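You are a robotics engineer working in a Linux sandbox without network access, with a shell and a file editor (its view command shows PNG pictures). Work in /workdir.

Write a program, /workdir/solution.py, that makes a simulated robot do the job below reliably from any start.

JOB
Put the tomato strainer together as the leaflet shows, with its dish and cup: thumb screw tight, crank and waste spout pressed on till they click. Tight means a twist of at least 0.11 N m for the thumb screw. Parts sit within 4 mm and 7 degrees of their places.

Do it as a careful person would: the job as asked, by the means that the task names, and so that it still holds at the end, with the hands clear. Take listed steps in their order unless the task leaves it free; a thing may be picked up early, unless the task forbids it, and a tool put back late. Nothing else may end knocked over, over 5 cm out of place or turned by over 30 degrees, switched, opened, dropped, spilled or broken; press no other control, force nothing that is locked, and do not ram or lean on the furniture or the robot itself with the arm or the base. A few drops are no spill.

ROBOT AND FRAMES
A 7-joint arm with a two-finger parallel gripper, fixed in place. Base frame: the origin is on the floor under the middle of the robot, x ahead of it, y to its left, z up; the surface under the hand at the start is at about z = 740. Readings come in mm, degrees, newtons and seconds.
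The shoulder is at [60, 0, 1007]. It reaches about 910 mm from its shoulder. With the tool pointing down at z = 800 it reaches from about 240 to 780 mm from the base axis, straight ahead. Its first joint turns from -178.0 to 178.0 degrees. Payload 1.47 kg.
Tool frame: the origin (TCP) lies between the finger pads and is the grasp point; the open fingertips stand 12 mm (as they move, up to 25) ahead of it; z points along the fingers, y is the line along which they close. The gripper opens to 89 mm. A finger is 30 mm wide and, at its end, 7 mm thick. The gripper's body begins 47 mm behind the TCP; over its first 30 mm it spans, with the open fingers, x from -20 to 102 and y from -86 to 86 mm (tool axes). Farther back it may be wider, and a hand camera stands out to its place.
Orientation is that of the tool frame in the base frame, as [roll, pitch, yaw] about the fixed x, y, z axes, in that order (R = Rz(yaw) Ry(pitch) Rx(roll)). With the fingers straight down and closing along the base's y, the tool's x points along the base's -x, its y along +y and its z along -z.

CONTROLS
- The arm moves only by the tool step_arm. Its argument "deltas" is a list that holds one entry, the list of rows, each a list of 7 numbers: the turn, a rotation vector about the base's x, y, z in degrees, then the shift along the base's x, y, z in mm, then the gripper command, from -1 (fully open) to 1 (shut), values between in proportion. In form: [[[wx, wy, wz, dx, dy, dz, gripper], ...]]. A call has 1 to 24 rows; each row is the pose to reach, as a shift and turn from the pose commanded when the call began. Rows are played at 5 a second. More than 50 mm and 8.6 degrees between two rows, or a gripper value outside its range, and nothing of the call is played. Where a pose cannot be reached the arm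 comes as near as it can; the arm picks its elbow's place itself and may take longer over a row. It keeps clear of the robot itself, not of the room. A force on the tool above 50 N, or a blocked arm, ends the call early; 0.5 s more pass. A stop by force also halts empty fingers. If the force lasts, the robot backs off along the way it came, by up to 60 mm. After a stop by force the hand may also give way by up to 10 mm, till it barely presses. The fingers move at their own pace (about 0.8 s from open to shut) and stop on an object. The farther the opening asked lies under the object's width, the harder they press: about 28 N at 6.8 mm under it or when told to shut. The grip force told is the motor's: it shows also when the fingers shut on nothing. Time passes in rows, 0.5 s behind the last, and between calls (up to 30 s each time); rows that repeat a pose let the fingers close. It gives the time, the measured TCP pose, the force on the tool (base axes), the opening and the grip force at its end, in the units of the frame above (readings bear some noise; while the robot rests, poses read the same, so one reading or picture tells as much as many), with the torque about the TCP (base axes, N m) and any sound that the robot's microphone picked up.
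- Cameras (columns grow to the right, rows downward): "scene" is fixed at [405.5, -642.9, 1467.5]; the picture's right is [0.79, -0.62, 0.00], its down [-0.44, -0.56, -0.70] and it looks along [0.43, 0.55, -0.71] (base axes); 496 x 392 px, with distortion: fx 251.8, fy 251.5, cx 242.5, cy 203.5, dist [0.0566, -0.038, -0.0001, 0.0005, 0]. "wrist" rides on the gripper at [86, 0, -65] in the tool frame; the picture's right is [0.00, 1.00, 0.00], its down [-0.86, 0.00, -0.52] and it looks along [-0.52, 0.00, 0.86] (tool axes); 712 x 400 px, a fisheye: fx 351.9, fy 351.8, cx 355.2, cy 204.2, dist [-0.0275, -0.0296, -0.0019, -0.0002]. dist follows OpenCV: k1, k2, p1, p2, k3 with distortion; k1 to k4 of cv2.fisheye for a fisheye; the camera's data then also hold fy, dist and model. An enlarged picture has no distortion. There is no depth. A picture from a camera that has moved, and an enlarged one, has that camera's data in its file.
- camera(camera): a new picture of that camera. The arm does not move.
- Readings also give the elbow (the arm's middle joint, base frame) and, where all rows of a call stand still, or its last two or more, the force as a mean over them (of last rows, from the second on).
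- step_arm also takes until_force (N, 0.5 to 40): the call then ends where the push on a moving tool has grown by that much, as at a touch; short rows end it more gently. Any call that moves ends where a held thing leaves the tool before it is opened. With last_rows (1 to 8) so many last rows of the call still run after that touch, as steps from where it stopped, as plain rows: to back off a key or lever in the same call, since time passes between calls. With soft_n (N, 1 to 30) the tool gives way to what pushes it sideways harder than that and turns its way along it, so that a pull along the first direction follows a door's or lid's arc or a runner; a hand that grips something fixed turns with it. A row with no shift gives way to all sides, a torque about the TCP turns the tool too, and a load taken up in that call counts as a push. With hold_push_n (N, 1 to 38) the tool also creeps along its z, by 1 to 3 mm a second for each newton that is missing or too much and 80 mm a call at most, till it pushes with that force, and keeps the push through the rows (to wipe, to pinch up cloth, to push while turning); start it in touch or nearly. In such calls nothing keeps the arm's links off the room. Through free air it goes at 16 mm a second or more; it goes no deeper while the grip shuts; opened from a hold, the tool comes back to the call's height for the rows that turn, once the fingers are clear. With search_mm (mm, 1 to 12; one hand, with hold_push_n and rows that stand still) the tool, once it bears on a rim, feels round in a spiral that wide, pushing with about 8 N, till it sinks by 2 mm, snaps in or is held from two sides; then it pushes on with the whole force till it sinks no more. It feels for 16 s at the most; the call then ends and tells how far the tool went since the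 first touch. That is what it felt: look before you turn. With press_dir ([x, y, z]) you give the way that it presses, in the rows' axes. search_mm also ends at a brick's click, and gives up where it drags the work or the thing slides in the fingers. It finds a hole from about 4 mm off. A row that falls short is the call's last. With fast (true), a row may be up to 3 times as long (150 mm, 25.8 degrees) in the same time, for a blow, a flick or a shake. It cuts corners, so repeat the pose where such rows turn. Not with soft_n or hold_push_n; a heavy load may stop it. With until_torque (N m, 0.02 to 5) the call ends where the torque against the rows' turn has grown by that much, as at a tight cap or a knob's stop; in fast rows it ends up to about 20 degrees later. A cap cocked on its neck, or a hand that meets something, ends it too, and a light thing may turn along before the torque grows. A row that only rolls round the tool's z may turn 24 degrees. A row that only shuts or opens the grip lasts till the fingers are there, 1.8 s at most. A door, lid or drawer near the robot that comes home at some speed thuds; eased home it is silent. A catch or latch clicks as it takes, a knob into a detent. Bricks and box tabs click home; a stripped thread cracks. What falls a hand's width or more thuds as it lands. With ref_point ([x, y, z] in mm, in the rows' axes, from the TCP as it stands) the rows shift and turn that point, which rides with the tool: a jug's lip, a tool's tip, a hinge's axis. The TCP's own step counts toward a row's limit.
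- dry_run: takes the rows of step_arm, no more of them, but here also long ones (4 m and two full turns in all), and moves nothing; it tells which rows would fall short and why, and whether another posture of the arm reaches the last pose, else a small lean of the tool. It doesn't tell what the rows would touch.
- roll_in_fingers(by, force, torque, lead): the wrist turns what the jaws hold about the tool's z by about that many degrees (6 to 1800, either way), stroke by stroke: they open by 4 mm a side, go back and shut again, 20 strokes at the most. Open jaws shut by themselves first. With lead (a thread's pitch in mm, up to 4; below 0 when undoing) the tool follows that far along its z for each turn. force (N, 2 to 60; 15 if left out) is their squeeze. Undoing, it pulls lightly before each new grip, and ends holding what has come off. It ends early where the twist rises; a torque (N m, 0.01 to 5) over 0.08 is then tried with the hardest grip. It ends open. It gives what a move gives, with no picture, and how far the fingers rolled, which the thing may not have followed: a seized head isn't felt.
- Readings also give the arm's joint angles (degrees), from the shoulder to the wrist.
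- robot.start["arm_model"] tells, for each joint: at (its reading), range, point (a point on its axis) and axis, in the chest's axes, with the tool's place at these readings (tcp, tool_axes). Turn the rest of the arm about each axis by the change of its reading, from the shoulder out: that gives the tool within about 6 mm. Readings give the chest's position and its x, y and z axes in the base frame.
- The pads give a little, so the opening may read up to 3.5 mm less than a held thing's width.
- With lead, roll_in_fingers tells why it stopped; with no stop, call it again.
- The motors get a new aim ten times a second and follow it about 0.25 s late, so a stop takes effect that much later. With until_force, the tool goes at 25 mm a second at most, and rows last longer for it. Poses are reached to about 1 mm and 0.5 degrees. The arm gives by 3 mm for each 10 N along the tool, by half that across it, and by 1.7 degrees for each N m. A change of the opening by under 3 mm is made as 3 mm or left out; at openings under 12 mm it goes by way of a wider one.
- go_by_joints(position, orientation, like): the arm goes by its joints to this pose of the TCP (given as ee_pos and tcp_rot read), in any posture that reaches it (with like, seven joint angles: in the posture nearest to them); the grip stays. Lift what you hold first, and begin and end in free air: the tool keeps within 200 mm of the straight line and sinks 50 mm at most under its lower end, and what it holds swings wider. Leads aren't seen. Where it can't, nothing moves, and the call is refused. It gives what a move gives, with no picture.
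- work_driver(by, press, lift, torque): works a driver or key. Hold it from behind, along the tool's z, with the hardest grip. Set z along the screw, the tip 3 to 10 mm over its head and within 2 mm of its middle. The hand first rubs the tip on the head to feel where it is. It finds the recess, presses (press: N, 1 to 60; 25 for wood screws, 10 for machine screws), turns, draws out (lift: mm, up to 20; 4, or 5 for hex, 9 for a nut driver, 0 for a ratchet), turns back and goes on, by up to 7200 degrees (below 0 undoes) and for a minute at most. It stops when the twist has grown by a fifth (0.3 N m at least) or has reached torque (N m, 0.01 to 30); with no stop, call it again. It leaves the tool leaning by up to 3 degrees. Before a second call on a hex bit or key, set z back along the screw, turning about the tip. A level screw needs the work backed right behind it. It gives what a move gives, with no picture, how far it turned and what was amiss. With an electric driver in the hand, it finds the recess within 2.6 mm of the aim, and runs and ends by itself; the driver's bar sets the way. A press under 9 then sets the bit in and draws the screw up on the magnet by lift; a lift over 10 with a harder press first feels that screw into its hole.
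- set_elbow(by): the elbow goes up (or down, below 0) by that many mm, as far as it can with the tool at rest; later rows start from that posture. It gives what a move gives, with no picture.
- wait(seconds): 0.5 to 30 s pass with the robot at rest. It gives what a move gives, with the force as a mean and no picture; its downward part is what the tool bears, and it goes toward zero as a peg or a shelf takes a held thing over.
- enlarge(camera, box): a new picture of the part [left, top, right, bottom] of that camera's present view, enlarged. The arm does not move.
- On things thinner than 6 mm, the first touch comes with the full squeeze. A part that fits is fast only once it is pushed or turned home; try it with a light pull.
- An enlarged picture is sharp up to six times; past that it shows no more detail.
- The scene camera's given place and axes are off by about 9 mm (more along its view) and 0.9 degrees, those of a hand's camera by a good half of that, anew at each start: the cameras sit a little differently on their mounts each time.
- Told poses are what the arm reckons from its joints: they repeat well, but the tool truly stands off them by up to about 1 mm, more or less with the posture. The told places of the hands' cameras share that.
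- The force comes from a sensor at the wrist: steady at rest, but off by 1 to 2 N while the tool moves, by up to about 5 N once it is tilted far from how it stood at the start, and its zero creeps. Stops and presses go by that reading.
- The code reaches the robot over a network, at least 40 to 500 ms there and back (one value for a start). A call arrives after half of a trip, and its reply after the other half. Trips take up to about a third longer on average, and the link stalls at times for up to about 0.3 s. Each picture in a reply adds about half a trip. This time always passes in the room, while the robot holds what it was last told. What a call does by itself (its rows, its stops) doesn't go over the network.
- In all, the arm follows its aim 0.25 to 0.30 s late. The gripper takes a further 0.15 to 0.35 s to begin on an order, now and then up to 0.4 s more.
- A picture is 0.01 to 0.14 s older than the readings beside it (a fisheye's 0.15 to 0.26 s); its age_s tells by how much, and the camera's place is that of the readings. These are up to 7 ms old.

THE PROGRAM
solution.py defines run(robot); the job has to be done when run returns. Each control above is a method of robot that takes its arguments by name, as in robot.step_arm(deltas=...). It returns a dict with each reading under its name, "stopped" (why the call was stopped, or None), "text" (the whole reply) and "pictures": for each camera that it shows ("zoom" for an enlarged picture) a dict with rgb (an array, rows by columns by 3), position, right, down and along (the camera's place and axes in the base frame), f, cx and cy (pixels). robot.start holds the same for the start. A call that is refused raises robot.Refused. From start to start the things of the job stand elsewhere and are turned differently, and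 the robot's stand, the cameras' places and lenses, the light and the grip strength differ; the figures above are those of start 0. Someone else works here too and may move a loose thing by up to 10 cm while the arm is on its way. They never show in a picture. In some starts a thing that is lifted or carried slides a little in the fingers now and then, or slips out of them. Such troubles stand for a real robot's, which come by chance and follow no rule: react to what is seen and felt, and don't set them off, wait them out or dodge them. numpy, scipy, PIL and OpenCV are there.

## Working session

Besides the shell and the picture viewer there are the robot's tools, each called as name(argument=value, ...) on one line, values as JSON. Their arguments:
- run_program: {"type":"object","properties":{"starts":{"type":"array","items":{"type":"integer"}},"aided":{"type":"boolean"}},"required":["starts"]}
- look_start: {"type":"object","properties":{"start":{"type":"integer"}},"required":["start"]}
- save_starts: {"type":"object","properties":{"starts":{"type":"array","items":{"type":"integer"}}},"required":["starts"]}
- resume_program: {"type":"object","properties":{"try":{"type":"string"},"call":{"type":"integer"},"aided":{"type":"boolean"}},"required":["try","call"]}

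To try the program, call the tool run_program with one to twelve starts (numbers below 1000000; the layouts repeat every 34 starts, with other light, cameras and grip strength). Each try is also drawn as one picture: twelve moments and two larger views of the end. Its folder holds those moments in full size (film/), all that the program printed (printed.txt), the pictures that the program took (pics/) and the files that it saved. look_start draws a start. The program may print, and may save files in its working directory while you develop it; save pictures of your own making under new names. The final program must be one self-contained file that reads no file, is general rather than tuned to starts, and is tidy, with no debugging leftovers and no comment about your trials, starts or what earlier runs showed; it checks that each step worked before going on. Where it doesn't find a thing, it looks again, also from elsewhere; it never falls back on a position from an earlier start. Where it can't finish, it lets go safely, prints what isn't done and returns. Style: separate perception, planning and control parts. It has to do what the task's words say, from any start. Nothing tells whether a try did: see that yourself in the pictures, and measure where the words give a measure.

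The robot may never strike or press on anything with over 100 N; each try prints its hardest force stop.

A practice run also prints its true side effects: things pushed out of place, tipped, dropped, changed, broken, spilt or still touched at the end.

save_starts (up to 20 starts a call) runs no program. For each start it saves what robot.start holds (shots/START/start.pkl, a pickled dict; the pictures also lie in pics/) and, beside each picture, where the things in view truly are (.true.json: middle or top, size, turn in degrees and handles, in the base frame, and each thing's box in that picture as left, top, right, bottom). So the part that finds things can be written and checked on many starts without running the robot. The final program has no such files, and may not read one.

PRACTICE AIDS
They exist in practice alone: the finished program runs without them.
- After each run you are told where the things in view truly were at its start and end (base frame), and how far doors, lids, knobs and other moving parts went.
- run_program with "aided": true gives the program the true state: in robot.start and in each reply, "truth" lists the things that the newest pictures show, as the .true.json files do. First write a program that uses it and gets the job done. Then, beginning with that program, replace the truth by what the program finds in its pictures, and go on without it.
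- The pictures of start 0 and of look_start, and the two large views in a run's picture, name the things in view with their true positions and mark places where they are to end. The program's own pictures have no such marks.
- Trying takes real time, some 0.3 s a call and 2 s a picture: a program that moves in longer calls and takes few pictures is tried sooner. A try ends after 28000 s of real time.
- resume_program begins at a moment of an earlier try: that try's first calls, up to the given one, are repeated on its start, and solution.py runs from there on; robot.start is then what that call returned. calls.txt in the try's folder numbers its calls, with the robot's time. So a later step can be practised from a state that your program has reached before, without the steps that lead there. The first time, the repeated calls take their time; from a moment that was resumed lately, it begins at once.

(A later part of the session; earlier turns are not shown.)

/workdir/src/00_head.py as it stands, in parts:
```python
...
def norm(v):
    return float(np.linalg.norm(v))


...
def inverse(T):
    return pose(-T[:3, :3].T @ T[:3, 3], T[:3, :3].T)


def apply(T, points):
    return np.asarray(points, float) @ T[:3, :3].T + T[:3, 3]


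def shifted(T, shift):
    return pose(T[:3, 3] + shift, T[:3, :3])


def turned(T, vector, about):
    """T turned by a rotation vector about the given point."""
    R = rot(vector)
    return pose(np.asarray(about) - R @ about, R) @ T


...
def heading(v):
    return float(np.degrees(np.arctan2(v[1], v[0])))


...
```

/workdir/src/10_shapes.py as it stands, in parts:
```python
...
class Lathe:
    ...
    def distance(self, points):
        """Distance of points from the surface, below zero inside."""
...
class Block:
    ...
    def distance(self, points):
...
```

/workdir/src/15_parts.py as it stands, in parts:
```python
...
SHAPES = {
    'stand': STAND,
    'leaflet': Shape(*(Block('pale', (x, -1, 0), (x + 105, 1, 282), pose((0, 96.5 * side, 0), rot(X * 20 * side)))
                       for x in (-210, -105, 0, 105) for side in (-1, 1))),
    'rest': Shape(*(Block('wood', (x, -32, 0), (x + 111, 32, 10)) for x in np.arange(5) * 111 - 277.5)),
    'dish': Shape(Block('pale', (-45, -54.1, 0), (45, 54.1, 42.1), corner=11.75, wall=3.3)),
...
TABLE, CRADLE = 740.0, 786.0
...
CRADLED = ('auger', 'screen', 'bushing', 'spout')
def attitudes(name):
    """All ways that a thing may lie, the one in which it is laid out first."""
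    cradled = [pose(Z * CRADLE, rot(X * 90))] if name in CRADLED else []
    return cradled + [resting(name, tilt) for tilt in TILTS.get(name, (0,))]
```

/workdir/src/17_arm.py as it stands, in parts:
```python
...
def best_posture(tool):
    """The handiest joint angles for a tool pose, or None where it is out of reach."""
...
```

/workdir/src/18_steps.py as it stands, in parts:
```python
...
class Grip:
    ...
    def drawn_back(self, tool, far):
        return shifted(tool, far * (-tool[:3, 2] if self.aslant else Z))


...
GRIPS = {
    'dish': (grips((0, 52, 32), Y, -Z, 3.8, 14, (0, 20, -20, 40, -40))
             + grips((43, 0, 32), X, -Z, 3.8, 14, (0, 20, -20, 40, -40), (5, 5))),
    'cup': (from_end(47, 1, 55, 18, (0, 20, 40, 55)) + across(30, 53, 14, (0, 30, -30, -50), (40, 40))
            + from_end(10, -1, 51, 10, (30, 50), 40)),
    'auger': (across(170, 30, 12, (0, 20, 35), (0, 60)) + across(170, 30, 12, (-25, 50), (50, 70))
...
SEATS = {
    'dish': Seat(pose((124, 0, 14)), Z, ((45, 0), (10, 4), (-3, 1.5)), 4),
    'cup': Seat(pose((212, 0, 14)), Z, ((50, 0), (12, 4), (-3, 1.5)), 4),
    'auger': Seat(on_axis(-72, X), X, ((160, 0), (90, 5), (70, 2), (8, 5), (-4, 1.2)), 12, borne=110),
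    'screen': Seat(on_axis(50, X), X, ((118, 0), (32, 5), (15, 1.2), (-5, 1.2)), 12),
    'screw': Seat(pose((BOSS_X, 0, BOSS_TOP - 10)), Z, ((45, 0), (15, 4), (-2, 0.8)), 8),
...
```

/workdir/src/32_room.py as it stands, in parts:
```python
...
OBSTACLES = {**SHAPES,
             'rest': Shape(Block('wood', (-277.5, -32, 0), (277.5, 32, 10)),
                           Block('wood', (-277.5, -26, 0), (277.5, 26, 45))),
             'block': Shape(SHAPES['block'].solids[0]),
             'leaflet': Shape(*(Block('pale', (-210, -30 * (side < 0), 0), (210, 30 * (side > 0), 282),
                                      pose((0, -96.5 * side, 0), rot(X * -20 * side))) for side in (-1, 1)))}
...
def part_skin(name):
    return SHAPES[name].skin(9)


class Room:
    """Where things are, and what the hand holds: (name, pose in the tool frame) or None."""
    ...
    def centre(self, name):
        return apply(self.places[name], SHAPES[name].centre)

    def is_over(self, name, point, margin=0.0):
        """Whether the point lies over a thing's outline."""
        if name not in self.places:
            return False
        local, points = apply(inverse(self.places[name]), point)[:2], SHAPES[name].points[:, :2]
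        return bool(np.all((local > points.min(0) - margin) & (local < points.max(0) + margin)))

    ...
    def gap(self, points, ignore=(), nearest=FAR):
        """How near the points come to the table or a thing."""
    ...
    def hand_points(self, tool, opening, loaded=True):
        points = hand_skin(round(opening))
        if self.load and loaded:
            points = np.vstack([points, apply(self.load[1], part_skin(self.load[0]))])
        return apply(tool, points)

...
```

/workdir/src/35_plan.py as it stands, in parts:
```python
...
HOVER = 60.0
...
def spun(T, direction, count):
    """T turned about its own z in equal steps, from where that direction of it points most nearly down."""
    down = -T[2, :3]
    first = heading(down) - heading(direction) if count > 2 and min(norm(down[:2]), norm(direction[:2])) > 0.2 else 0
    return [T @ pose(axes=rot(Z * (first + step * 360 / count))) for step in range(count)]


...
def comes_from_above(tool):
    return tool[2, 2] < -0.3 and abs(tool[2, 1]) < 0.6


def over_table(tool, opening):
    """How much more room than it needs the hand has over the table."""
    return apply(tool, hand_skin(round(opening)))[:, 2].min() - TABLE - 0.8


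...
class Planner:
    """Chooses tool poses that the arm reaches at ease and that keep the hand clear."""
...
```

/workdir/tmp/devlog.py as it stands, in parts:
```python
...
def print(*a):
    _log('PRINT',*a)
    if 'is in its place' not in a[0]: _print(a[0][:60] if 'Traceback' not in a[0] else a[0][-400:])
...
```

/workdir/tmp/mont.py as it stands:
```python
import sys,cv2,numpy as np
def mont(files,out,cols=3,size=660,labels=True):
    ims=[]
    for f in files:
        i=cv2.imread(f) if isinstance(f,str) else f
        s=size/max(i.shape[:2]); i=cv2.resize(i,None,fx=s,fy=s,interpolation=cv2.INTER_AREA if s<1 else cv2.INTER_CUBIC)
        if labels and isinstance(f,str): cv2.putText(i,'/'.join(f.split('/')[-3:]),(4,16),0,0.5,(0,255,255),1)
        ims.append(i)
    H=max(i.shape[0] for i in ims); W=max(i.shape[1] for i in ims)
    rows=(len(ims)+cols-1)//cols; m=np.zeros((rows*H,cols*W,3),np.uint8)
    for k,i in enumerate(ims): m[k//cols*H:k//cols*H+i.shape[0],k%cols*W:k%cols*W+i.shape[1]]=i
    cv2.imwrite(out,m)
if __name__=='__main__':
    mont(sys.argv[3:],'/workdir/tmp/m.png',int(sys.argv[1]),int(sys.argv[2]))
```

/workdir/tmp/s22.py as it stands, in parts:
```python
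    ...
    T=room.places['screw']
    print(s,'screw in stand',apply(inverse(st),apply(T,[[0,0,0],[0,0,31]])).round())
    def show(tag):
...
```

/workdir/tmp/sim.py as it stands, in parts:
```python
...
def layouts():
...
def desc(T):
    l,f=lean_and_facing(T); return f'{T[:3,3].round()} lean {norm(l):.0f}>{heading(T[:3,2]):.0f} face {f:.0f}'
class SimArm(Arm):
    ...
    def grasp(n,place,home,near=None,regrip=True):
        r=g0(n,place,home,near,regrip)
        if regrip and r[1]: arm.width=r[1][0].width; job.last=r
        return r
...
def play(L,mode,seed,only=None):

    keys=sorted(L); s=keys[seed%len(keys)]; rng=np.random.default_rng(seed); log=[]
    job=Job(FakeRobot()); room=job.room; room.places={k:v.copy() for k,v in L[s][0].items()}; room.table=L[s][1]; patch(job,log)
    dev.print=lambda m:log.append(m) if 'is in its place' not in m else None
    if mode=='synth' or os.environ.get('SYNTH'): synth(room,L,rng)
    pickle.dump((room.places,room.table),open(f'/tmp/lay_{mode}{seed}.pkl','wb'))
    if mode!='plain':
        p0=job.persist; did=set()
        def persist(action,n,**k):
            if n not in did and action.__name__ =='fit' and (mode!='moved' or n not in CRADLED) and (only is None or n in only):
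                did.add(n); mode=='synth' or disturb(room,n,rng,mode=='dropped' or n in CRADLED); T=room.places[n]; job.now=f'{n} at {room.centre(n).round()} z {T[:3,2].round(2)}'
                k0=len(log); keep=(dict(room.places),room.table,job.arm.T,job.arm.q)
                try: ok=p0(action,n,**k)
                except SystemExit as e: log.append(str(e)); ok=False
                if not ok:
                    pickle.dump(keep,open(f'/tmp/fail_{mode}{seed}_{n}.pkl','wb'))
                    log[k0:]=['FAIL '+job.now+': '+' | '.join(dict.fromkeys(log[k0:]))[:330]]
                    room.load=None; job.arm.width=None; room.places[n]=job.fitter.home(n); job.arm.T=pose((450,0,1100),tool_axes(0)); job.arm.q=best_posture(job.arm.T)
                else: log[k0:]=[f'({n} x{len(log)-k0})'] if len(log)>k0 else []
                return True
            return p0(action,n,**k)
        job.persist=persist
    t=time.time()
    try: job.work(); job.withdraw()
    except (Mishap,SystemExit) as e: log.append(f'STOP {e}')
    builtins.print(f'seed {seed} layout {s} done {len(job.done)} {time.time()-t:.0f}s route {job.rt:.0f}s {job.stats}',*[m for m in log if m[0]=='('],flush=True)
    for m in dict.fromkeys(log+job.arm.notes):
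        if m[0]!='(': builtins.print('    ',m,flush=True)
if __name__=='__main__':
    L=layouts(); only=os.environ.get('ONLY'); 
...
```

```bash
cd /workdir/tmp; cat > s22b.py <<'E'
from sim import *
L=layouts()
s=int(sys.argv[1])
room=Room(); room.places={k:v.copy() for k,v in L[s][0].items()}; room.table=L[s][1]
st=room.places['stand']; pl=Planner(room); home=st@SEATS['screw'].home; T=room.places['screw']
for n in ('dish','cup','auger','screen'): room.places[n]=st@SEATS[n].home
print({n:room.centre(n).round().tolist() for n in room.places})
for i,grip in enumerate(GRIPS['screw']):
    if grip.opening-grip.width>10 and i>0: continue
    for P in spun(T,grip.approach,24):
        tool=P@grip.tool
        if not comes_from_above(tool) or abs(tool[2,1])>0.1: continue
        j=best_posture(tool)
        res={}
        for far in (0,15,35,HOVER):
            t=grip.drawn_back(tool,far); pts=room.hand_points(t,grip.opening)
            for n in room.places:
                g=OBSTACLES[n].distance(room.places[n],pts).min()
                if g<1: res[n]=min(res.get(n,9),round(g))
        print(i,'mk' if grip.makeshift else '  ',desc(tool),'j',None if j is None else j[3].round(),'ot',round(over_table(tool,grip.opening),1),res)
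E
OMP_NUM_THREADS=1 python3 s22b.py 22
```

```text
{'stand': [620.0, 171.0, 817.0], 'leaflet': [879.0, -104.0, 873.0], 'rest': [429.0, 48.0, 745.0], 'block': [450.0, 573.0, 752.0], 'hopper': [625.0, 510.0, 784.0], 'dish': [619.0, 146.0, 775.0], 'cup': [620.0, 58.0, 780.0], 'plunger': [560.0, 402.0, 804.0], 'auger': [619.0, 228.0, 845.0], 'screen': [620.0, 165.0, 845.0], 'spout': [404.0, -192.0, 786.0], 'crank': [475.0, 409.0, 751.0], 'bushing': [456.0, 302.0, 786.0], 'screw': [651.0, 350.0, 752.0]}
0    [656. 368. 770.] lean 45>-107 face 73 j None ot -8.9 {'hopper': -2}
8    [656. 368. 770.] lean 45>-107 face 73 j None ot -8.9 {'hopper': -2}
9    [656. 368. 770.] lean 45>-107 face -107 j None ot 1.2 {'hopper': -2}
10    [655. 363. 771.] lean 30>-107 face 73 j None ot 1.4 {'hopper': -2}
11    [655. 363. 771.] lean 30>-107 face -107 j None ot 1.4 {}
12    [655. 363. 771.] lean 22>-107 face 73 j None ot 1.5 {'hopper': -2}
13    [655. 363. 771.] lean 22>-107 face -107 j None ot 1.5 {'stand': -4}
14    [654. 362. 770.] lean 15>-107 face 73 j None ot 1.6 {'hopper': -1}
15    [654. 362. 770.] lean 15>-107 face -107 j None ot 1.6 {'stand': -4, 'auger': -1}
28    [654. 362. 767.] lean 0>28 face 73 j 57.0 ot 1.8 {'stand': -3, 'hopper': 1, 'auger': 0}
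29    [654. 362. 767.] lean 0>28 face -107 j 57.0 ot 1.8 {'stand': -4, 'auger': -10}
30    [654. 362. 769.] lean 12>73 face 73 j 75.0 ot 1.6 {'stand': -3, 'auger': -4}
31    [654. 362. 769.] lean 12>73 face -107 j 75.0 ot 1.6 {'stand': -9, 'auger': -10}
32    [654. 361. 771.] lean 22>73 face 73 j 84.0 ot 1.5 {'stand': -3, 'auger': -7}
33    [654. 361. 771.] lean 22>73 face -107 j 84.0 ot 1.5 {'stand': -12, 'auger': -9, 'screen': -3}
34    [654. 360. 771.] lean 32>73 face 73 j 90.0 ot 1.4 {'stand': -9, 'auger': -9}
35    [654. 360. 771.] lean 32>73 face -107 j 90.0 ot 1.4 {'stand': -12, 'auger': -10, 'screen': -3}
36    [652. 356. 770.] lean 45>73 face 73 j 93.0 ot 1.2 {'stand': -13, 'auger': -10, 'screen': -2}
37    [652. 356. 770.] lean 45>73 face -107 j 93.0 ot -8.9 {'stand': -11, 'auger': -10, 'screen': -3}
38    [651. 352. 767.] lean 60>73 face 73 j 95.0 ot 1.1 {'stand': -13, 'auger': -11, 'screen': -4}
39    [651. 352. 767.] lean 60>73 face -107 j 95.0 ot -42.8 {'stand': -13, 'auger': -11, 'screen': -4, 'dish': -2}
54 mk [651. 350. 766.] lean 0>28 face 163 j 62.0 ot 2.3 {'stand': -5, 'plunger': -10, 'auger': -9}
54 mk [654. 349. 766.] lean 15>163 face 163 j None ot -1.4 {'stand': -6, 'plunger': -3, 'auger': -2}
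54 mk [657. 348. 764.] lean 30>163 face 163 j None ot -4.3 {'stand': -5}
54 mk [660. 348. 762.] lean 45>163 face 163 j None ot -6.0 {'stand': -6}
54 mk [662. 347. 759.] lean 60>163 face 163 j None ot -6.6 {'stand': -6}
54 mk [639. 354. 759.] lean 60>-17 face 163 j 46.0 ot -51.2 {'stand': -6, 'plunger': -11, 'crank': -7, 'auger': -2}
54 mk [641. 353. 762.] lean 45>-17 face 163 j 92.0 ot -17.0 {'stand': -6, 'plunger': -8, 'crank': -4, 'auger': -3}
54 mk [644. 352. 764.] lean 30>-17 face 163 j 89.0 ot -4.3 {'stand': -5, 'plunger': -8, 'auger': -5}
54 mk [647. 351. 766.] lean 15>-17 face 163 j 80.0 ot -1.4 {'stand': -6, 'plunger': -8, 'auger': -9}
55 mk [651. 350. 766.] lean 0>28 face -17 j 62.0 ot 2.3 {'stand': -5, 'auger': -9}
55 mk [654. 349. 766.] lean 15>163 face -17 j None ot -1.4 {'stand': -6, 'auger': -2}
55 mk [657. 348. 764.] lean 30>163 face -17 j None ot -4.3 {'stand': -5}
55 mk [660. 348. 762.] lean 45>163 face -17 j None ot -17.0 {'stand': -6}
55 mk [662. 347. 759.] lean 60>163 face -17 j None ot -51.2 {'stand': -6}
55 mk [639. 354. 759.] lean 60>-17 face -17 j 46.0 ot -6.6 {'stand': -6, 'plunger': -7, 'auger': -2}
55 mk [641. 353. 762.] lean 45>-17 face -17 j 92.0 ot -6.0 {'stand': -6, 'plunger': -7, 'auger': -3}
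55 mk [644. 352. 764.] lean 30>-17 face -17 j 89.0 ot -4.3 {'stand': -5, 'plunger': -5, 'auger': -5}
55 mk [647. 351. 766.] lean 15>-17 face -17 j 80.0 ot -1.4 {'stand': -6, 'auger': -9}
56 mk [652. 350. 770.] lean 22>163 face 163 j None ot 2.0 {'stand': -6, 'auger': -2}
56 mk [656. 349. 769.] lean 37>163 face 163 j None ot 0.6 {'stand': -5}
56 mk [660. 348. 767.] lean 52>163 face 163 j None ot -0.1 {'stand': -5}
56 mk [663. 347. 764.] lean 67>163 face 163 j None ot 0.0 {'stand': -5}
56 mk [634. 356. 753.] lean 68>-17 face 163 j 93.0 ot -72.1 {'stand': -6, 'plunger': -13, 'crank': -7}
56 mk [635. 355. 758.] lean 53>-17 face 163 j 94.0 ot -38.6 {'stand': -6, 'plunger': -7, 'crank': -11, 'auger': -2}
56 mk [637. 355. 762.] lean 38>-17 face 163 j 92.0 ot -6.7 {'stand': -6, 'plunger': -5, 'crank': -10, 'auger': -2}
56 mk [639. 354. 765.] lean 23>-17 face 163 j 87.0 ot -2.7 {'stand': -5, 'plunger': -7, 'auger': -5}
56 mk [643. 353. 768.] lean 8>-17 face 163 j 75.0 ot 2.3 {'stand': -6, 'plunger': -7, 'auger': -9}
56 mk [647. 352. 770.] lean 7>163 face 163 j 51.0 ot 4.1 {'stand': -6, 'plunger': -8, 'auger': -9}
57 mk [652. 350. 770.] lean 22>163 face -17 j None ot 2.0 {'stand': -6, 'auger': -2}
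57 mk [656. 349. 769.] lean 37>163 face -17 j None ot 0.6 {'stand': -5}
57 mk [660. 348. 767.] lean 52>163 face -17 j None ot -26.9 {'stand': -5}
57 mk [663. 347. 764.] lean 67>163 face -17 j None ot -59.2 {'stand': -5}
57 mk [634. 356. 753.] lean 68>-17 face -17 j 93.0 ot -10.8 {'stand': -6, 'plunger': -13, 'crank': -6}
57 mk [635. 355. 758.] lean 53>-17 face -17 j 94.0 ot -9.5 {'stand': -6, 'plunger': -7, 'auger': -2}
57 mk [637. 355. 762.] lean 38>-17 face -17 j 92.0 ot -6.7 {'stand': -6, 'plunger': -6, 'auger': -2}
57 mk [639. 354. 765.] lean 23>-17 face -17 j 87.0 ot -2.7 {'stand': -5, 'plunger': -6, 'auger': -5}
57 mk [643. 353. 768.] lean 8>-17 face -17 j 75.0 ot 2.3 {'stand': -6, 'auger': -9}
57 mk [647. 352. 770.] lean 7>163 face -17 j 51.0 ot 4.1 {'stand': -6, 'auger': -9}
58 mk [650. 351. 770.] lean 22>-17 face 163 j 85.0 ot 2.0 {'stand': -6, 'plunger': -7, 'auger': -11}
58 mk [654. 349. 770.] lean 7>-17 face 163 j 71.0 ot 4.1 {'stand': -6, 'plunger': -7, 'auger': -9}
58 mk [659. 348. 768.] lean 8>163 face 163 j 41.0 ot 2.3 {'stand': -6, 'plunger': -8, 'auger': -1}
58 mk [662. 347. 765.] lean 23>163 face 163 j None ot -2.7 {'stand': -5}
58 mk [665. 346. 762.] lean 38>163 face 163 j None ot -6.7 {'stand': -6}
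58 mk [667. 345. 758.] lean 53>163 face 163 j None ot -9.5 {'stand': -6}
58 mk [668. 345. 753.] lean 68>163 face 163 j None ot -10.8 {'stand': -6}
58 mk [638. 354. 764.] lean 67>-17 face 163 j 94.0 ot -59.2 {'stand': -4, 'plunger': -10, 'crank': -7, 'auger': -4}
58 mk [642. 353. 767.] lean 52>-17 face 163 j 93.0 ot -26.9 {'stand': -5, 'plunger': -10, 'crank': -10, 'auger': -2}
58 mk [646. 352. 769.] lean 37>-17 face 163 j 91.0 ot 0.6 {'stand': -5, 'plunger': -11, 'auger': -5}
59 mk [650. 351. 770.] lean 22>-17 face -17 j 85.0 ot 2.0 {'stand': -6, 'plunger': -4, 'auger': -11}
59 mk [654. 349. 770.] lean 7>-17 face -17 j 71.0 ot 4.1 {'stand': -6, 'auger': -9}
59 mk [659. 348. 768.] lean 8>163 face -17 j 41.0 ot 2.3 {'stand': -6, 'auger': -1}
59 mk [662. 347. 765.] lean 23>163 face -17 j None ot -2.7 {'stand': -5}
59 mk [665. 346. 762.] lean 38>163 face -17 j None ot -6.7 {'stand': -6}
59 mk [667. 345. 758.] lean 53>163 face -17 j None ot -38.6 {'stand': -6}
59 mk [668. 345. 753.] lean 68>163 face -17 j None ot -72.1 {'stand': -6}
59 mk [638. 354. 764.] lean 67>-17 face -17 j 94.0 ot 0.0 {'stand': -4, 'plunger': -8, 'crank': -2, 'auger': -4}
59 mk [642. 353. 767.] lean 52>-17 face -17 j 93.0 ot -0.1 {'stand': -5, 'plunger': -6, 'auger': -2}
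59 mk [646. 352. 769.] lean 37>-17 face -17 j 91.0 ot 0.6 {'stand': -5, 'plunger': -7, 'auger': -5}
60 mk [652. 350. 770.] lean 30>163 face 163 j None ot 1.9 {'stand': -5, 'auger': 1}
60 mk [656. 349. 769.] lean 45>163 face 163 j None ot 1.4 {'stand': -5}
60 mk [660. 347. 767.] lean 60>163 face 163 j None ot 1.5 {'stand': -6}
60 mk [633. 356. 753.] lean 60>-17 face 163 j 94.0 ot -56.8 {'stand': -6, 'plunger': -12, 'crank': -7}
60 mk [634. 355. 758.] lean 45>-17 face 163 j 93.0 ot -20.9 {'stand': -6, 'plunger': -5, 'crank': -10, 'auger': -3}
60 mk [636. 355. 762.] lean 30>-17 face 163 j 90.0 ot -6.1 {'stand': -5, 'plunger': -6, 'auger': -5, 'crank': 0}
60 mk [639. 354. 766.] lean 15>-17 face 163 j 82.0 ot -1.1 {'stand': -6, 'plunger': -9, 'auger': -9}
60 mk [643. 353. 769.] lean 0>124 face 163 j 65.0 ot 4.8 {'stand': -6, 'plunger': -8, 'auger': -8}
60 mk [647. 351. 770.] lean 15>163 face 163 j None ot 3.1 {'stand': -6, 'plunger': -9, 'auger': -7}
61 mk [652. 350. 770.] lean 30>163 face -17 j None ot 1.9 {'stand': -5, 'auger': 1}
61 mk [656. 349. 769.] lean 45>163 face -17 j None ot -9.6 {'stand': -5}
61 mk [660. 347. 767.] lean 60>163 face -17 j None ot -43.0 {'stand': -6}
61 mk [633. 356. 753.] lean 60>-17 face -17 j 94.0 ot -12.3 {'stand': -6, 'plunger': -12, 'crank': 1}
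61 mk [634. 355. 758.] lean 45>-17 face -17 j 93.0 ot -9.9 {'stand': -6, 'plunger': -5, 'auger': -3}
61 mk [636. 355. 762.] lean 30>-17 face -17 j 90.0 ot -6.1 {'stand': -5, 'plunger': -6, 'auger': -5}
61 mk [639. 354. 766.] lean 15>-17 face -17 j 82.0 ot -1.1 {'stand': -6, 'plunger': -4, 'auger': -9}
61 mk [643. 353. 769.] lean 0>124 face -17 j 65.0 ot 4.8 {'stand': -6, 'auger': -8}
61 mk [647. 351. 770.] lean 15>163 face -17 j None ot 3.1 {'stand': -6, 'auger': -7}
62 mk [650. 351. 770.] lean 30>-17 face 163 j 88.0 ot 1.9 {'stand': -5, 'plunger': -9, 'auger': -8}
62 mk [654. 349. 770.] lean 15>-17 face 163 j 79.0 ot 3.1 {'stand': -6, 'plunger': -9, 'auger': -9}
62 mk [658. 348. 769.] lean 0>32 face 163 j 59.0 ot 4.8 {'stand': -6, 'plunger': -9, 'auger': -5}
62 mk [662. 347. 766.] lean 15>163 face 163 j None ot -1.1 {'stand': -6}
62 mk [665. 346. 762.] lean 30>163 face 163 j None ot -6.1 {'stand': -5}
62 mk [667. 345. 758.] lean 45>163 face 163 j None ot -9.9 {'stand': -6}
62 mk [668. 345. 753.] lean 60>163 face 163 j None ot -12.3 {'stand': -6}
62 mk [641. 353. 767.] lean 60>-17 face 163 j 47.0 ot -43.0 {'stand': -6, 'plunger': -10, 'crank': -8, 'auger': -4}
62 mk [645. 352. 769.] lean 45>-17 face 163 j 91.0 ot -9.6 {'stand': -5, 'plunger': -11, 'crank': -8, 'auger': -4}
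63 mk [650. 351. 770.] lean 30>-17 face -17 j 88.0 ot 1.9 {'stand': -5, 'plunger': -7, 'auger': -8}
63 mk [654. 349. 770.] lean 15>-17 face -17 j 79.0 ot 3.1 {'stand': -6, 'auger': -9}
63 mk [658. 348. 769.] lean 0>32 face -17 j 59.0 ot 4.8 {'stand': -6, 'auger': -5}
63 mk [662. 347. 766.] lean 15>163 face -17 j None ot -1.1 {'stand': -6}
63 mk [665. 346. 762.] lean 30>163 face -17 j None ot -6.1 {'stand': -5}
63 mk [667. 345. 758.] lean 45>163 face -17 j None ot -20.9 {'stand': -6}
63 mk [668. 345. 753.] lean 60>163 face -17 j None ot -56.8 {'stand': -6}
63 mk [641. 353. 767.] lean 60>-17 face -17 j 47.0 ot 1.5 {'stand': -6, 'plunger': -7, 'auger': -4}
63 mk [645. 352. 769.] lean 45>-17 face -17 j 91.0 ot 1.4 {'stand': -5, 'plunger': -4, 'auger': -4}
64 mk [655. 349. 770.] lean 40>163 face 163 j None ot 1.7 {'stand': -4}
64 mk [659. 348. 768.] lean 55>163 face 163 j None ot 1.6 {'stand': -5}
64 mk [663. 347. 765.] lean 70>163 face 163 j None ot -1.8 {'stand': -6}
64 mk [633. 356. 752.] lean 65>-17 face 163 j 94.0 ot -67.8 {'stand': -6, 'plunger': -13, 'crank': -8}
64 mk [634. 356. 757.] lean 50>-17 face 163 j 93.0 ot -33.0 {'stand': -6, 'plunger': -5, 'crank': -9, 'auger': -1}
64 mk [635. 355. 761.] lean 35>-17 face 163 j 91.0 ot -7.3 {'stand': -6, 'plunger': -5, 'crank': -4, 'auger': -2}
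64 mk [638. 354. 765.] lean 20>-17 face 163 j 86.0 ot -2.5 {'stand': -5, 'plunger': -9, 'auger': -6}
64 mk [642. 353. 768.] lean 5>-17 face 163 j 72.0 ot 3.1 {'stand': -6, 'plunger': -10, 'auger': -8}
64 mk [646. 352. 770.] lean 10>163 face 163 j 44.0 ot 3.9 {'stand': -5, 'plunger': -5, 'auger': -9}
64 mk [651. 350. 771.] lean 25>163 face 163 j None ot 2.5 {'stand': -5, 'auger': -1}
65 mk [655. 349. 770.] lean 40>163 face -17 j None ot 1.7 {'stand': -4}
65 mk [659. 348. 768.] lean 55>163 face -17 j None ot -32.0 {'stand': -5}
65 mk [663. 347. 765.] lean 70>163 face -17 j None ot -63.2 {'stand': -6}
65 mk [633. 356. 752.] lean 65>-17 face -17 j 94.0 ot -12.6 {'stand': -6, 'plunger': -13, 'crank': -8}
65 mk [634. 356. 757.] lean 50>-17 face -17 j 93.0 ot -10.7 {'stand': -6, 'plunger': -5, 'auger': -1}
65 mk [635. 355. 761.] lean 35>-17 face -17 j 91.0 ot -7.3 {'stand': -6, 'plunger': -7, 'auger': -2}
65 mk [638. 354. 765.] lean 20>-17 face -17 j 86.0 ot -2.5 {'stand': -5, 'plunger': -4, 'auger': -6}
65 mk [642. 353. 768.] lean 5>-17 face -17 j 72.0 ot 3.1 {'stand': -6, 'auger': -8}
65 mk [646. 352. 770.] lean 10>163 face -17 j 44.0 ot 3.9 {'stand': -5, 'auger': -9}
65 mk [651. 350. 771.] lean 25>163 face -17 j None ot 2.5 {'stand': -5, 'auger': -1}
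66 mk [646. 352. 770.] lean 40>-17 face 163 j 91.0 ot 1.7 {'stand': -5, 'plunger': -11, 'auger': -4, 'crank': 1}
66 mk [651. 350. 771.] lean 25>-17 face 163 j 86.0 ot 2.5 {'stand': -5, 'plunger': -8, 'auger': -9}
66 mk [656. 349. 770.] lean 10>-17 face 163 j 74.0 ot 3.9 {'stand': -5, 'plunger': -10, 'auger': -9}
66 mk [660. 348. 768.] lean 5>163 face 163 j 49.0 ot 3.1 {'stand': -6, 'plunger': -8, 'auger': -2}
66 mk [663. 347. 765.] lean 20>163 face 163 j None ot -2.5 {'stand': -5}
66 mk [666. 346. 761.] lean 35>163 face 163 j None ot -7.3 {'stand': -6}
66 mk [668. 345. 757.] lean 50>163 face 163 j None ot -10.7 {'stand': -6}
66 mk [668. 345. 752.] lean 65>163 face 163 j None ot -12.6 {'stand': -6}
66 mk [638. 354. 765.] lean 70>-17 face 163 j 93.0 ot -63.2 {'stand': -6, 'plunger': -10, 'crank': -8, 'auger': -4}
66 mk [642. 353. 768.] lean 55>-17 face 163 j 93.0 ot -32.0 {'stand': -5, 'plunger': -11, 'crank': -7, 'auger': -3}
67 mk [646. 352. 770.] lean 40>-17 face -17 j 91.0 ot 1.7 {'stand': -5, 'plunger': -5, 'auger': -4}
67 mk [651. 350. 771.] lean 25>-17 face -17 j 86.0 ot 2.5 {'stand': -5, 'plunger': -7, 'auger': -9}
67 mk [656. 349. 770.] lean 10>-17 face -17 j 74.0 ot 3.9 {'stand': -5, 'auger': -9}
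67 mk [660. 348. 768.] lean 5>163 face -17 j 49.0 ot 3.1 {'stand': -6, 'auger': -2}
67 mk [663. 347. 765.] lean 20>163 face -17 j None ot -2.5 {'stand': -5}
67 mk [666. 346. 761.] lean 35>163 face -17 j None ot -7.3 {'stand': -6}
67 mk [668. 345. 757.] lean 50>163 face -17 j None ot -33.0 {'stand': -6}
67 mk [668. 345. 752.] lean 65>163 face -17 j None ot -67.8 {'stand': -6}
67 mk [638. 354. 765.] lean 70>-17 face -17 j 93.0 ot -1.8 {'stand': -6, 'plunger': -8, 'crank': -7, 'auger': -4}
67 mk [642. 353. 768.] lean 55>-17 face -17 j 93.0 ot 1.6 {'stand': -5, 'plunger': -4, 'auger': -3}
74 mk [646. 335. 770.] lean 0>28 face 73 j 68.0 ot 4.9 {'stand': -6, 'auger': -3}
75 mk [646. 335. 770.] lean 0>28 face -107 j 68.0 ot 4.9 {'stand': -6, 'auger': -8, 'screen': -1}
76 mk [646. 335. 774.] lean 20>73 face 73 j 89.0 ot 4.7 {'stand': -5, 'auger': -10, 'screw': -2}
77 mk [646. 335. 774.] lean 20>73 face -107 j 89.0 ot 4.7 {'stand': -5, 'auger': -10, 'screen': -3, 'screw': -2}
78 mk [645. 333. 774.] lean 35>73 face 73 j 95.0 ot 4.7 {'stand': -8, 'auger': -10, 'screen': 1}
79 mk [645. 333. 774.] lean 35>73 face -107 j 95.0 ot 4.7 {'stand': -8, 'dish': -1, 'auger': -10, 'screen': -4}
84 mk [648. 341. 766.] lean 35>73 face -107 j 93.0 ot -3.3 {'stand': -7, 'dish': 0, 'auger': -10, 'screen': -3}
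85 mk [648. 341. 766.] lean 35>73 face 73 j 93.0 ot -3.3 {'stand': -11, 'auger': -10}
86 mk [648. 343. 769.] lean 28>73 face -107 j 91.0 ot -0.6 {'stand': -4, 'auger': -9, 'screen': -4}
87 mk [648. 343. 769.] lean 28>73 face 73 j 91.0 ot -0.6 {'stand': -6, 'auger': -8}
98 mk [654. 362. 772.] lean 0>97 face 73 j 57.0 ot 7.3 {'stand': -3}
99 mk [654. 362. 772.] lean 0>97 face -107 j 57.0 ot 7.3 {'stand': -3, 'auger': -6}
100 mk [654. 362. 776.] lean 20>73 face 73 j 83.0 ot 7.0 {'stand': -5, 'auger': -5}
101 mk [654. 362. 776.] lean 20>73 face -107 j 83.0 ot 7.0 {'stand': -12, 'auger': -9, 'screen': -2}
102 mk [654. 362. 776.] lean 20>-107 face 73 j None ot 7.0 {'hopper': -2}
103 mk [654. 362. 776.] lean 20>-107 face -107 j None ot 7.0 {'stand': -3}
104 mk [653. 358. 776.] lean 40>73 face 73 j 91.0 ot 6.8 {'stand': -12, 'auger': -9, 'screen': -2}
105 mk [653. 358. 776.] lean 40>73 face -107 j 91.0 ot 6.8 {'stand': -12, 'auger': -10, 'screen': -3}
106 mk [656. 366. 776.] lean 40>-107 face 73 j None ot 6.8 {'hopper': -2}
107 mk [656. 366. 776.] lean 40>-107 face -107 j None ot 6.8 {'hopper': -1}
120 mk [647. 339. 752.] lean 70>73 face -107 j 96.0 ot -76.2 {'stand': -12, 'dish': -2, 'auger': -11, 'screen': -4}
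121 mk [647. 339. 752.] lean 70>73 face 73 j 96.0 ot -14.9 {'stand': -12, 'dish': -2, 'auger': -11, 'screen': -4}
122 mk [647. 339. 752.] lean 70>73 face 73 j 96.0 ot -14.9 {'stand': -12, 'dish': -2, 'auger': -11, 'screen': -4}
123 mk [647. 339. 752.] lean 70>73 face -107 j 96.0 ot -76.2 {'stand': -12, 'dish': -2, 'auger': -11, 'screen': -4}
124 mk [647. 339. 757.] lean 50>73 face -107 j 60.0 ot -33.0 {'stand': -13, 'dish': -2, 'auger': -9, 'screen': -4}
125 mk [647. 339. 757.] lean 50>73 face 73 j 60.0 ot -11.5 {'stand': -13, 'auger': -9, 'screen': -4}
126 mk [647. 339. 757.] lean 50>73 face 73 j 60.0 ot -11.5 {'stand': -13, 'auger': -9, 'screen': -4}
127 mk [647. 339. 757.] lean 50>73 face -107 j 60.0 ot -33.0 {'stand': -13, 'dish': -2, 'auger': -9, 'screen': -4}
140 mk [661. 384. 752.] lean 70>-107 face 73 j None ot -76.2 {'hopper': -3}
141 mk [661. 384. 752.] lean 70>-107 face -107 j None ot -14.9 {'hopper': -3}
142 mk [661. 384. 752.] lean 70>-107 face -107 j None ot -14.9 {'hopper': -3}
143 mk [661. 384. 752.] lean 70>-107 face 73 j None ot -76.2 {'hopper': -3}
144 mk [661. 385. 757.] lean 50>-107 face 73 j None ot -33.0 {'hopper': -2}
145 mk [661. 385. 757.] lean 50>-107 face -107 j None ot -11.5 {'hopper': -2}
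146 mk [661. 385. 757.] lean 50>-107 face -107 j None ot -11.5 {'hopper': -2}
147 mk [661. 385. 757.] lean 50>-107 face 73 j None ot -33.0 {'hopper': -2}
```

```bash
cd /workdir/tmp; cat > lay_stats.py <<'E'
from sim import *
import matplotlib; matplotlib.use('Agg')
E
python3 -c "import matplotlib" 2>&1 | tail -1; cat > lay_stats.py <<'E'
from sim import *
L=layouts(); print(len(L), sorted(L))
im=np.full((900,1500,3),255,np.uint8)
def px(p): return (int(750+p[0]*1.1),int(450-p[1]*1.1))
col={'screw':(0,0,0),'plunger':(0,120,255),'hopper':(160,160,160),'cup':(0,200,220),'dish':(255,100,0),'crank':(0,0,255),'block':(40,90,150)}
cv2.rectangle(im,px((-60,-70)),px((258,70)),(40,90,150),2)
for s,(P,t) in L.items():
    I=inverse(P['stand'])
    for n,c in col.items():
        if n in P:
            pts=apply(I@P[n],SHAPES[n].points)
            h=cv2.convexHull(np.int32([px(p) for p in pts])); cv2.polylines(im,[h],True,c,1,cv2.LINE_AA)
    cv2.circle(im,px(apply(I,(0,0,0))),4,(0,160,0),-1)
cv2.imwrite('m.png',im)
E
OMP_NUM_THREADS=1 python3 lay_stats.py
```

```text
ModuleNotFoundError: No module named 'matplotlib'
32 [0, 1, 2, 3, 4, 5, 6, 7, 8, 9, 10, 11, 12, 13, 14, 15, 16, 17, 18, 19, 20, 21, 22, 23, 24, 25, 26, 27, 28, 29, 30, 31]
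```

View /workdir/tmp/m.png

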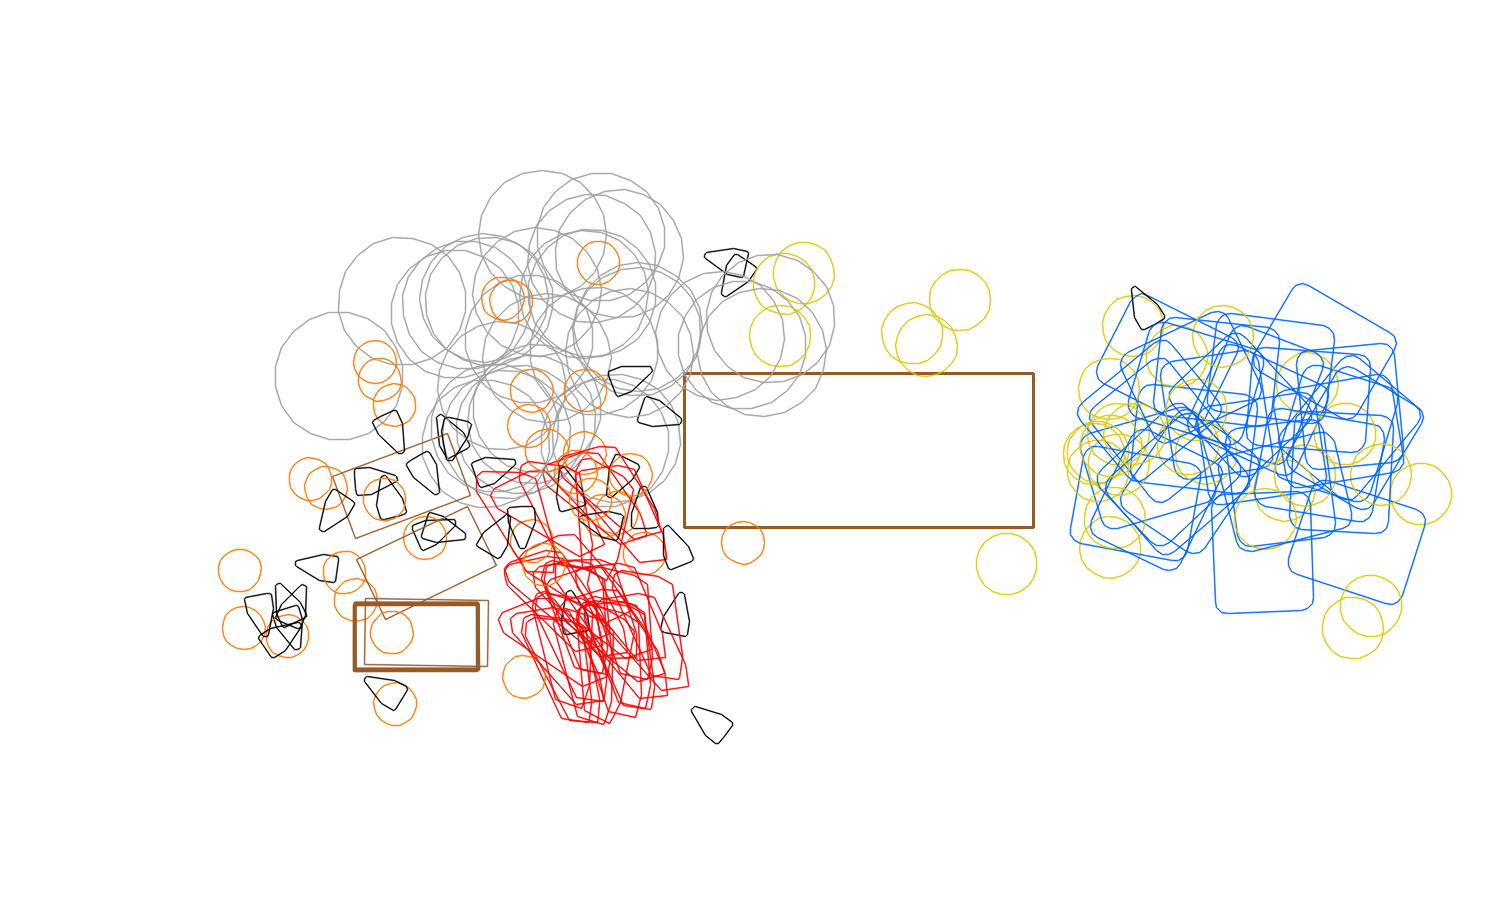

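```bash
cd /workdir/tmp; cat > t1.py <<'E'
from sim import *
L=layouts()
for s,(P,t) in sorted(L.items()):
    I=inverse(P['stand'])
    b=I@P['block'] if 'block' in P else None
    if b is None or norm(b[:2,3]-(-301,-170))>4: print(s,None if b is None else (b[:3,3].round(),round(heading(b[:3,0]))), P['stand'][:3,3].round())
E
OMP_NUM_THREADS=1 python3 t1.py; grep -h spotted ../runs/048_*/log.txt
```

```text
11 (array([-294., -102.,   -0.]), -154) [670. 120. 740.]
13 (array([-294., -166.,   -1.]), 179) [570. 320. 740.]
15 (array([-317.,  -33.,   -1.]), -160) [571. 220. 741.]
[27 51s]    spotted leaflet:? rest:18 block:1 hopper:2 dish:2 cup:1 auger:1 screen:2 plunger:1 spout:2 crank:2 bushing:3 screw:3
[28 45s]    spotted leaflet:? rest:18 block:2 hopper:2 dish:1 cup:1 auger:1 screen:2 plunger:2 spout:2 crank:1 bushing:2 screw:2
[27 40s]    spotted leaflet:? rest:18 block:1 hopper:1 dish:1 cup:1 auger:2 screen:1 plunger:2 spout:2 crank:2 bushing:1 screw:1
[27 38s]    spotted leaflet:? rest:18 block:2 hopper:1 dish:1 cup:1 auger:1 screen:1 plunger:1 spout:1 crank:1 bushing:1 screw:0
[27 42s]    spotted leaflet:? rest:18 block:1 hopper:1 dish:1 cup:2 auger:1 screen:1 plunger:2 spout:1 crank:1 bushing:1 screw:0
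[27 39s]    spotted leaflet:? rest:18 block:2 hopper:0 dish:1 cup:2 auger:1 screen:1 plunger:2 spout:2 crank:1 bushing:1 screw:2
[30 54s]    spotted leaflet:? rest:18 block:1 hopper:0 dish:2 cup:1 auger:1 screen:3 plunger:1 spout:3 crank:1 bushing:1 screw:2
[27 44s]    spotted leaflet:? rest:18 block:2 hopper:1 dish:2 cup:3 auger:2 screen:1 plunger:2 spout:1 crank:2 bushing:2 screw:2
[27 40s]    spotted leaflet:? rest:18 block:1 hopper:1 dish:2 cup:1 auger:1 screen:1 plunger:1 spout:2 crank:1 bushing:1 screw:2
[27 45s]    spotted leaflet:? rest:18 block:1 hopper:0 dish:1 cup:1 auger:1 screen:0 plunger:2 spout:1 crank:1 bushing:1 screw:1
[27 34s]    spotted leaflet:? rest:179 block:2 hopper:2 dish:1 cup:2 auger:17 screen:8 plunger:3 spout:52 crank:2 bushing:NONE screw:2
[27 46s]    spotted leaflet:? rest:18 block:2 hopper:1 dish:2 cup:1 auger:1 screen:1 plunger:2 spout:1 crank:1 bushing:7 screw:3
```

```bash
cd /workdir; for d in runs/0[34]*_start*; do s=${d##*start}; l=$((s%34)); if [ -f $d/log.txt ]; then x=$(grep -m1 spotted $d/log.txt | sed 's/.*leaflet:[^ ]* //'); if [ -n "$x" ]; then echo "$x" | python3 -c "
import sys
t=sys.stdin.read().split(); bad=[w for w in t if not w.split(':')[1].isdigit() or int(w.split(':')[1])>(25 if w.startswith('rest') else 8)]
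if bad: print('$d',$l,bad)"; fi; fi; done
```

```text
runs/031_start0 0 ['rest:40']
runs/040_start12 12 ['rest:28']
runs/041_start51 17 ['screw:738']
runs/046_start119 17 ['rest:26']
runs/048_start30 30 ['rest:179', 'auger:17', 'spout:52', 'bushing:NONE']
```

```bash
cd /workdir; python3 tmp/mont.py 2 712 runs/048_start30/o*_survey*.jpg; ls runs/048_start30/*.jpg
```

```text
runs/048_start30/o0027_cal0.jpg
runs/048_start30/o0027_cal1.jpg
runs/048_start30/o0027_cal2.jpg
runs/048_start30/o0027_cal3.jpg
runs/048_start30/o0027_cal4.jpg
runs/048_start30/o0027_survey0.jpg
runs/048_start30/o0027_survey1.jpg
runs/048_start30/o0027_survey2.jpg
runs/048_start30/o0027_survey3.jpg
runs/048_start30/o0032_lying_dish.jpg
runs/048_start30/o0038_held_dish.jpg
runs/048_start30/o0046_held_dish.jpg
runs/048_start30/o0049_held_dish.jpg
runs/048_start30/o0054_seated_dish.jpg
```

View /workdir/tmp/m.png

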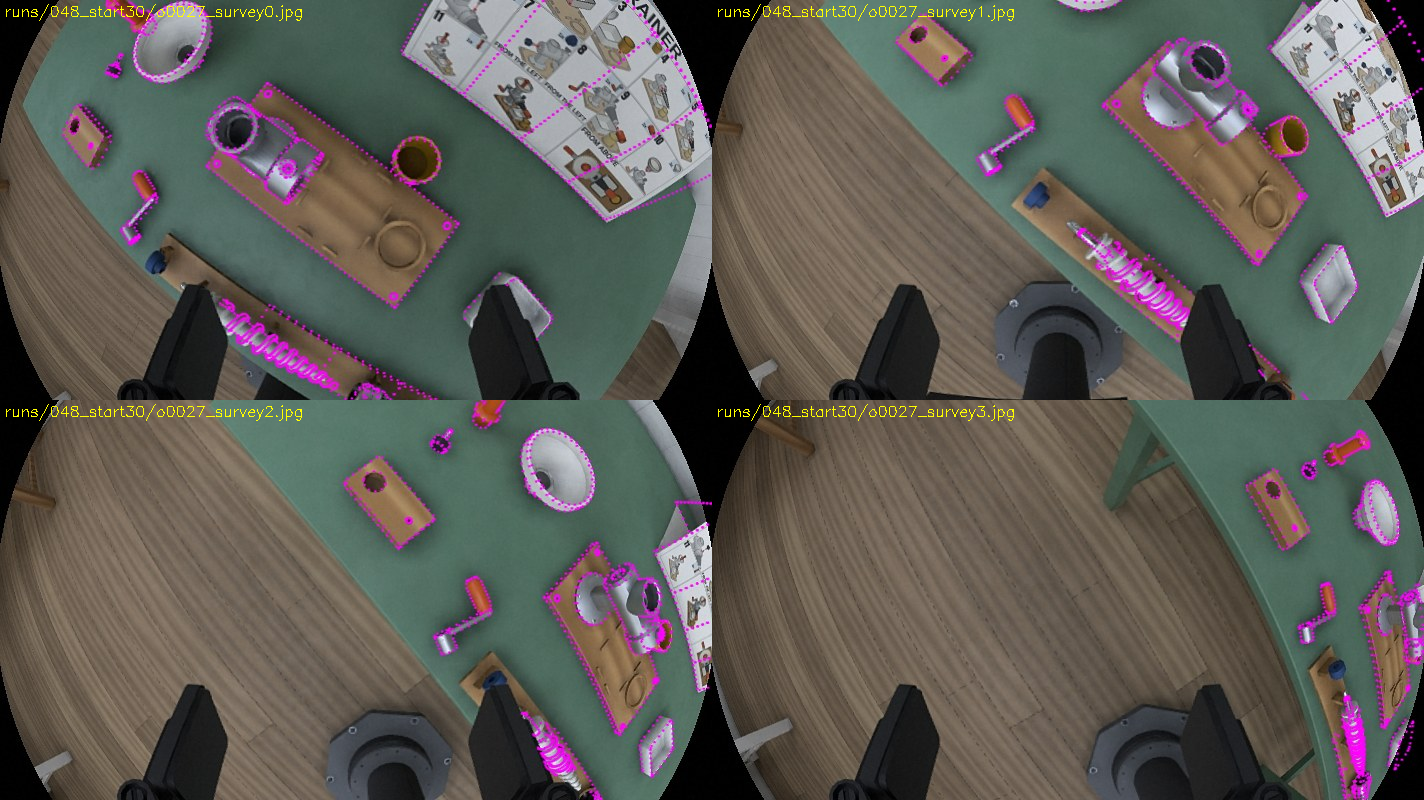

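```bash
cd /workdir/tmp; nproc; cat > mc.py <<'E'
# share of placements near the stand with no grip, loose parts taken away: python3 mc.py name n seed
from sim import *
L=layouts(); keys=[k for k in sorted(L)]
def cases(name,n,seed):
    rng=np.random.default_rng(seed)
    while n:
        s=keys[rng.integers(len(keys))]; room=Room(); room.places={k:v.copy() for k,v in L[s][0].items()}; room.table=L[s][1]
        st=room.places['stand']
        for o in SEATS:
            if o==name: break
            room.places[o]=st@SEATS[o].home
        for o in list(SEATS)[list(SEATS).index(name):]:
            if o not in CRADLED: room.places.pop(o,None)
        T=turned(attitudes(name)[name in CRADLED],Z*rng.uniform(0,360),(0,0,0))
        c=apply(st,(rng.uniform(-170,300),rng.uniform(-170,170),0)); T=shifted(T,(c-apply(T,SHAPES[name].centre))*(1,1,0)); pts=apply(T,part_skin(name))
        b=SHAPES['stand'].solids[0]; low=pts[pts[:,2]<TABLE+13]
        g=b.distance(apply(inverse(st@b.place),low*(1,1,0)+Z*746)).min()
        if 2<g<40 and room.gap(pts,('table',))>2 and not room.is_over('rest',c,15) and not room.is_over('leaflet',c,20) and norm(c[:2])<880:
            n-=1; yield s,room,T
if __name__=='__main__':
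    name=sys.argv[1]; exec(os.environ.get('PRE',''))
    bad=0; t=time.time()
    for s,room,T in cases(name,int(sys.argv[2]),int(sys.argv[3])):
        room.places[name]=T; st=room.places['stand']
        c,r=Planner(room).grasp(name,T,st@SEATS[name].home)
        if r is None:
            bad+=1; print(name,'L',s,'in stand',apply(inverse(st),room.centre(name))[:2].round(),'dir',round(heading((inverse(st)@T)[:3,2 if abs(T[2,2])<.7 else 0])),'base',room.centre(name)[:2].round(),flush=True)
    print('BAD',name,bad,f'{time.time()-t:.0f}s')
E
export OMP_NUM_THREADS=1; for n in screw plunger crank hopper; do python3 mc.py $n 60 1 > mc_$n.txt & done; wait; cat mc_screw.txt mc_plunger.txt mc_crank.txt mc_hopper.txt
```

```text
2
BAD screw 0 104s
BAD plunger 0 134s
crank L 1 in stand [ -2. 151.] dir 120 base [821. 172.]
crank L 17 in stand [ 29. 142.] dir 20 base [812. 191.]
crank L 8 in stand [-128.  114.] dir -155 base [734. 398.]
BAD crank 3 35s
BAD hopper 0 52s
```

```bash
cd /workdir/tmp; export OMP_NUM_THREADS=1; sed -i 's/c=apply(st,(rng.uniform(-170,300),rng.uniform(-170,170),0))/c=apply(st,(rng.uniform(*XR),rng.uniform(*YR),0))/; s/^def cases/XR,YR=(-170,300),(-170,170)\ndef cases/' mc.py
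PRE='XR,YR=(-125,-60),(-80,90)' python3 mc.py screw 50 2 > a.txt &
PRE='XR,YR=(-125,-60),(-80,90); GRIPS["screw"]+=[g for st in (20,31,42) for g in across(st,24.5,9,(0,7,-7),(60,60),makeshift=True)]' python3 mc.py screw 50 2 > b.txt; wait; cat a.txt b.txt
```

```text
screw L 1 in stand [-100.   86.] dir -59 base [756. 270.]
screw L 17 in stand [-82.  79.] dir 153 base [749. 302.]
BAD screw 2 71s
screw L 17 in stand [-82.  79.] dir 153 base [749. 302.]
BAD screw 1 78s
```

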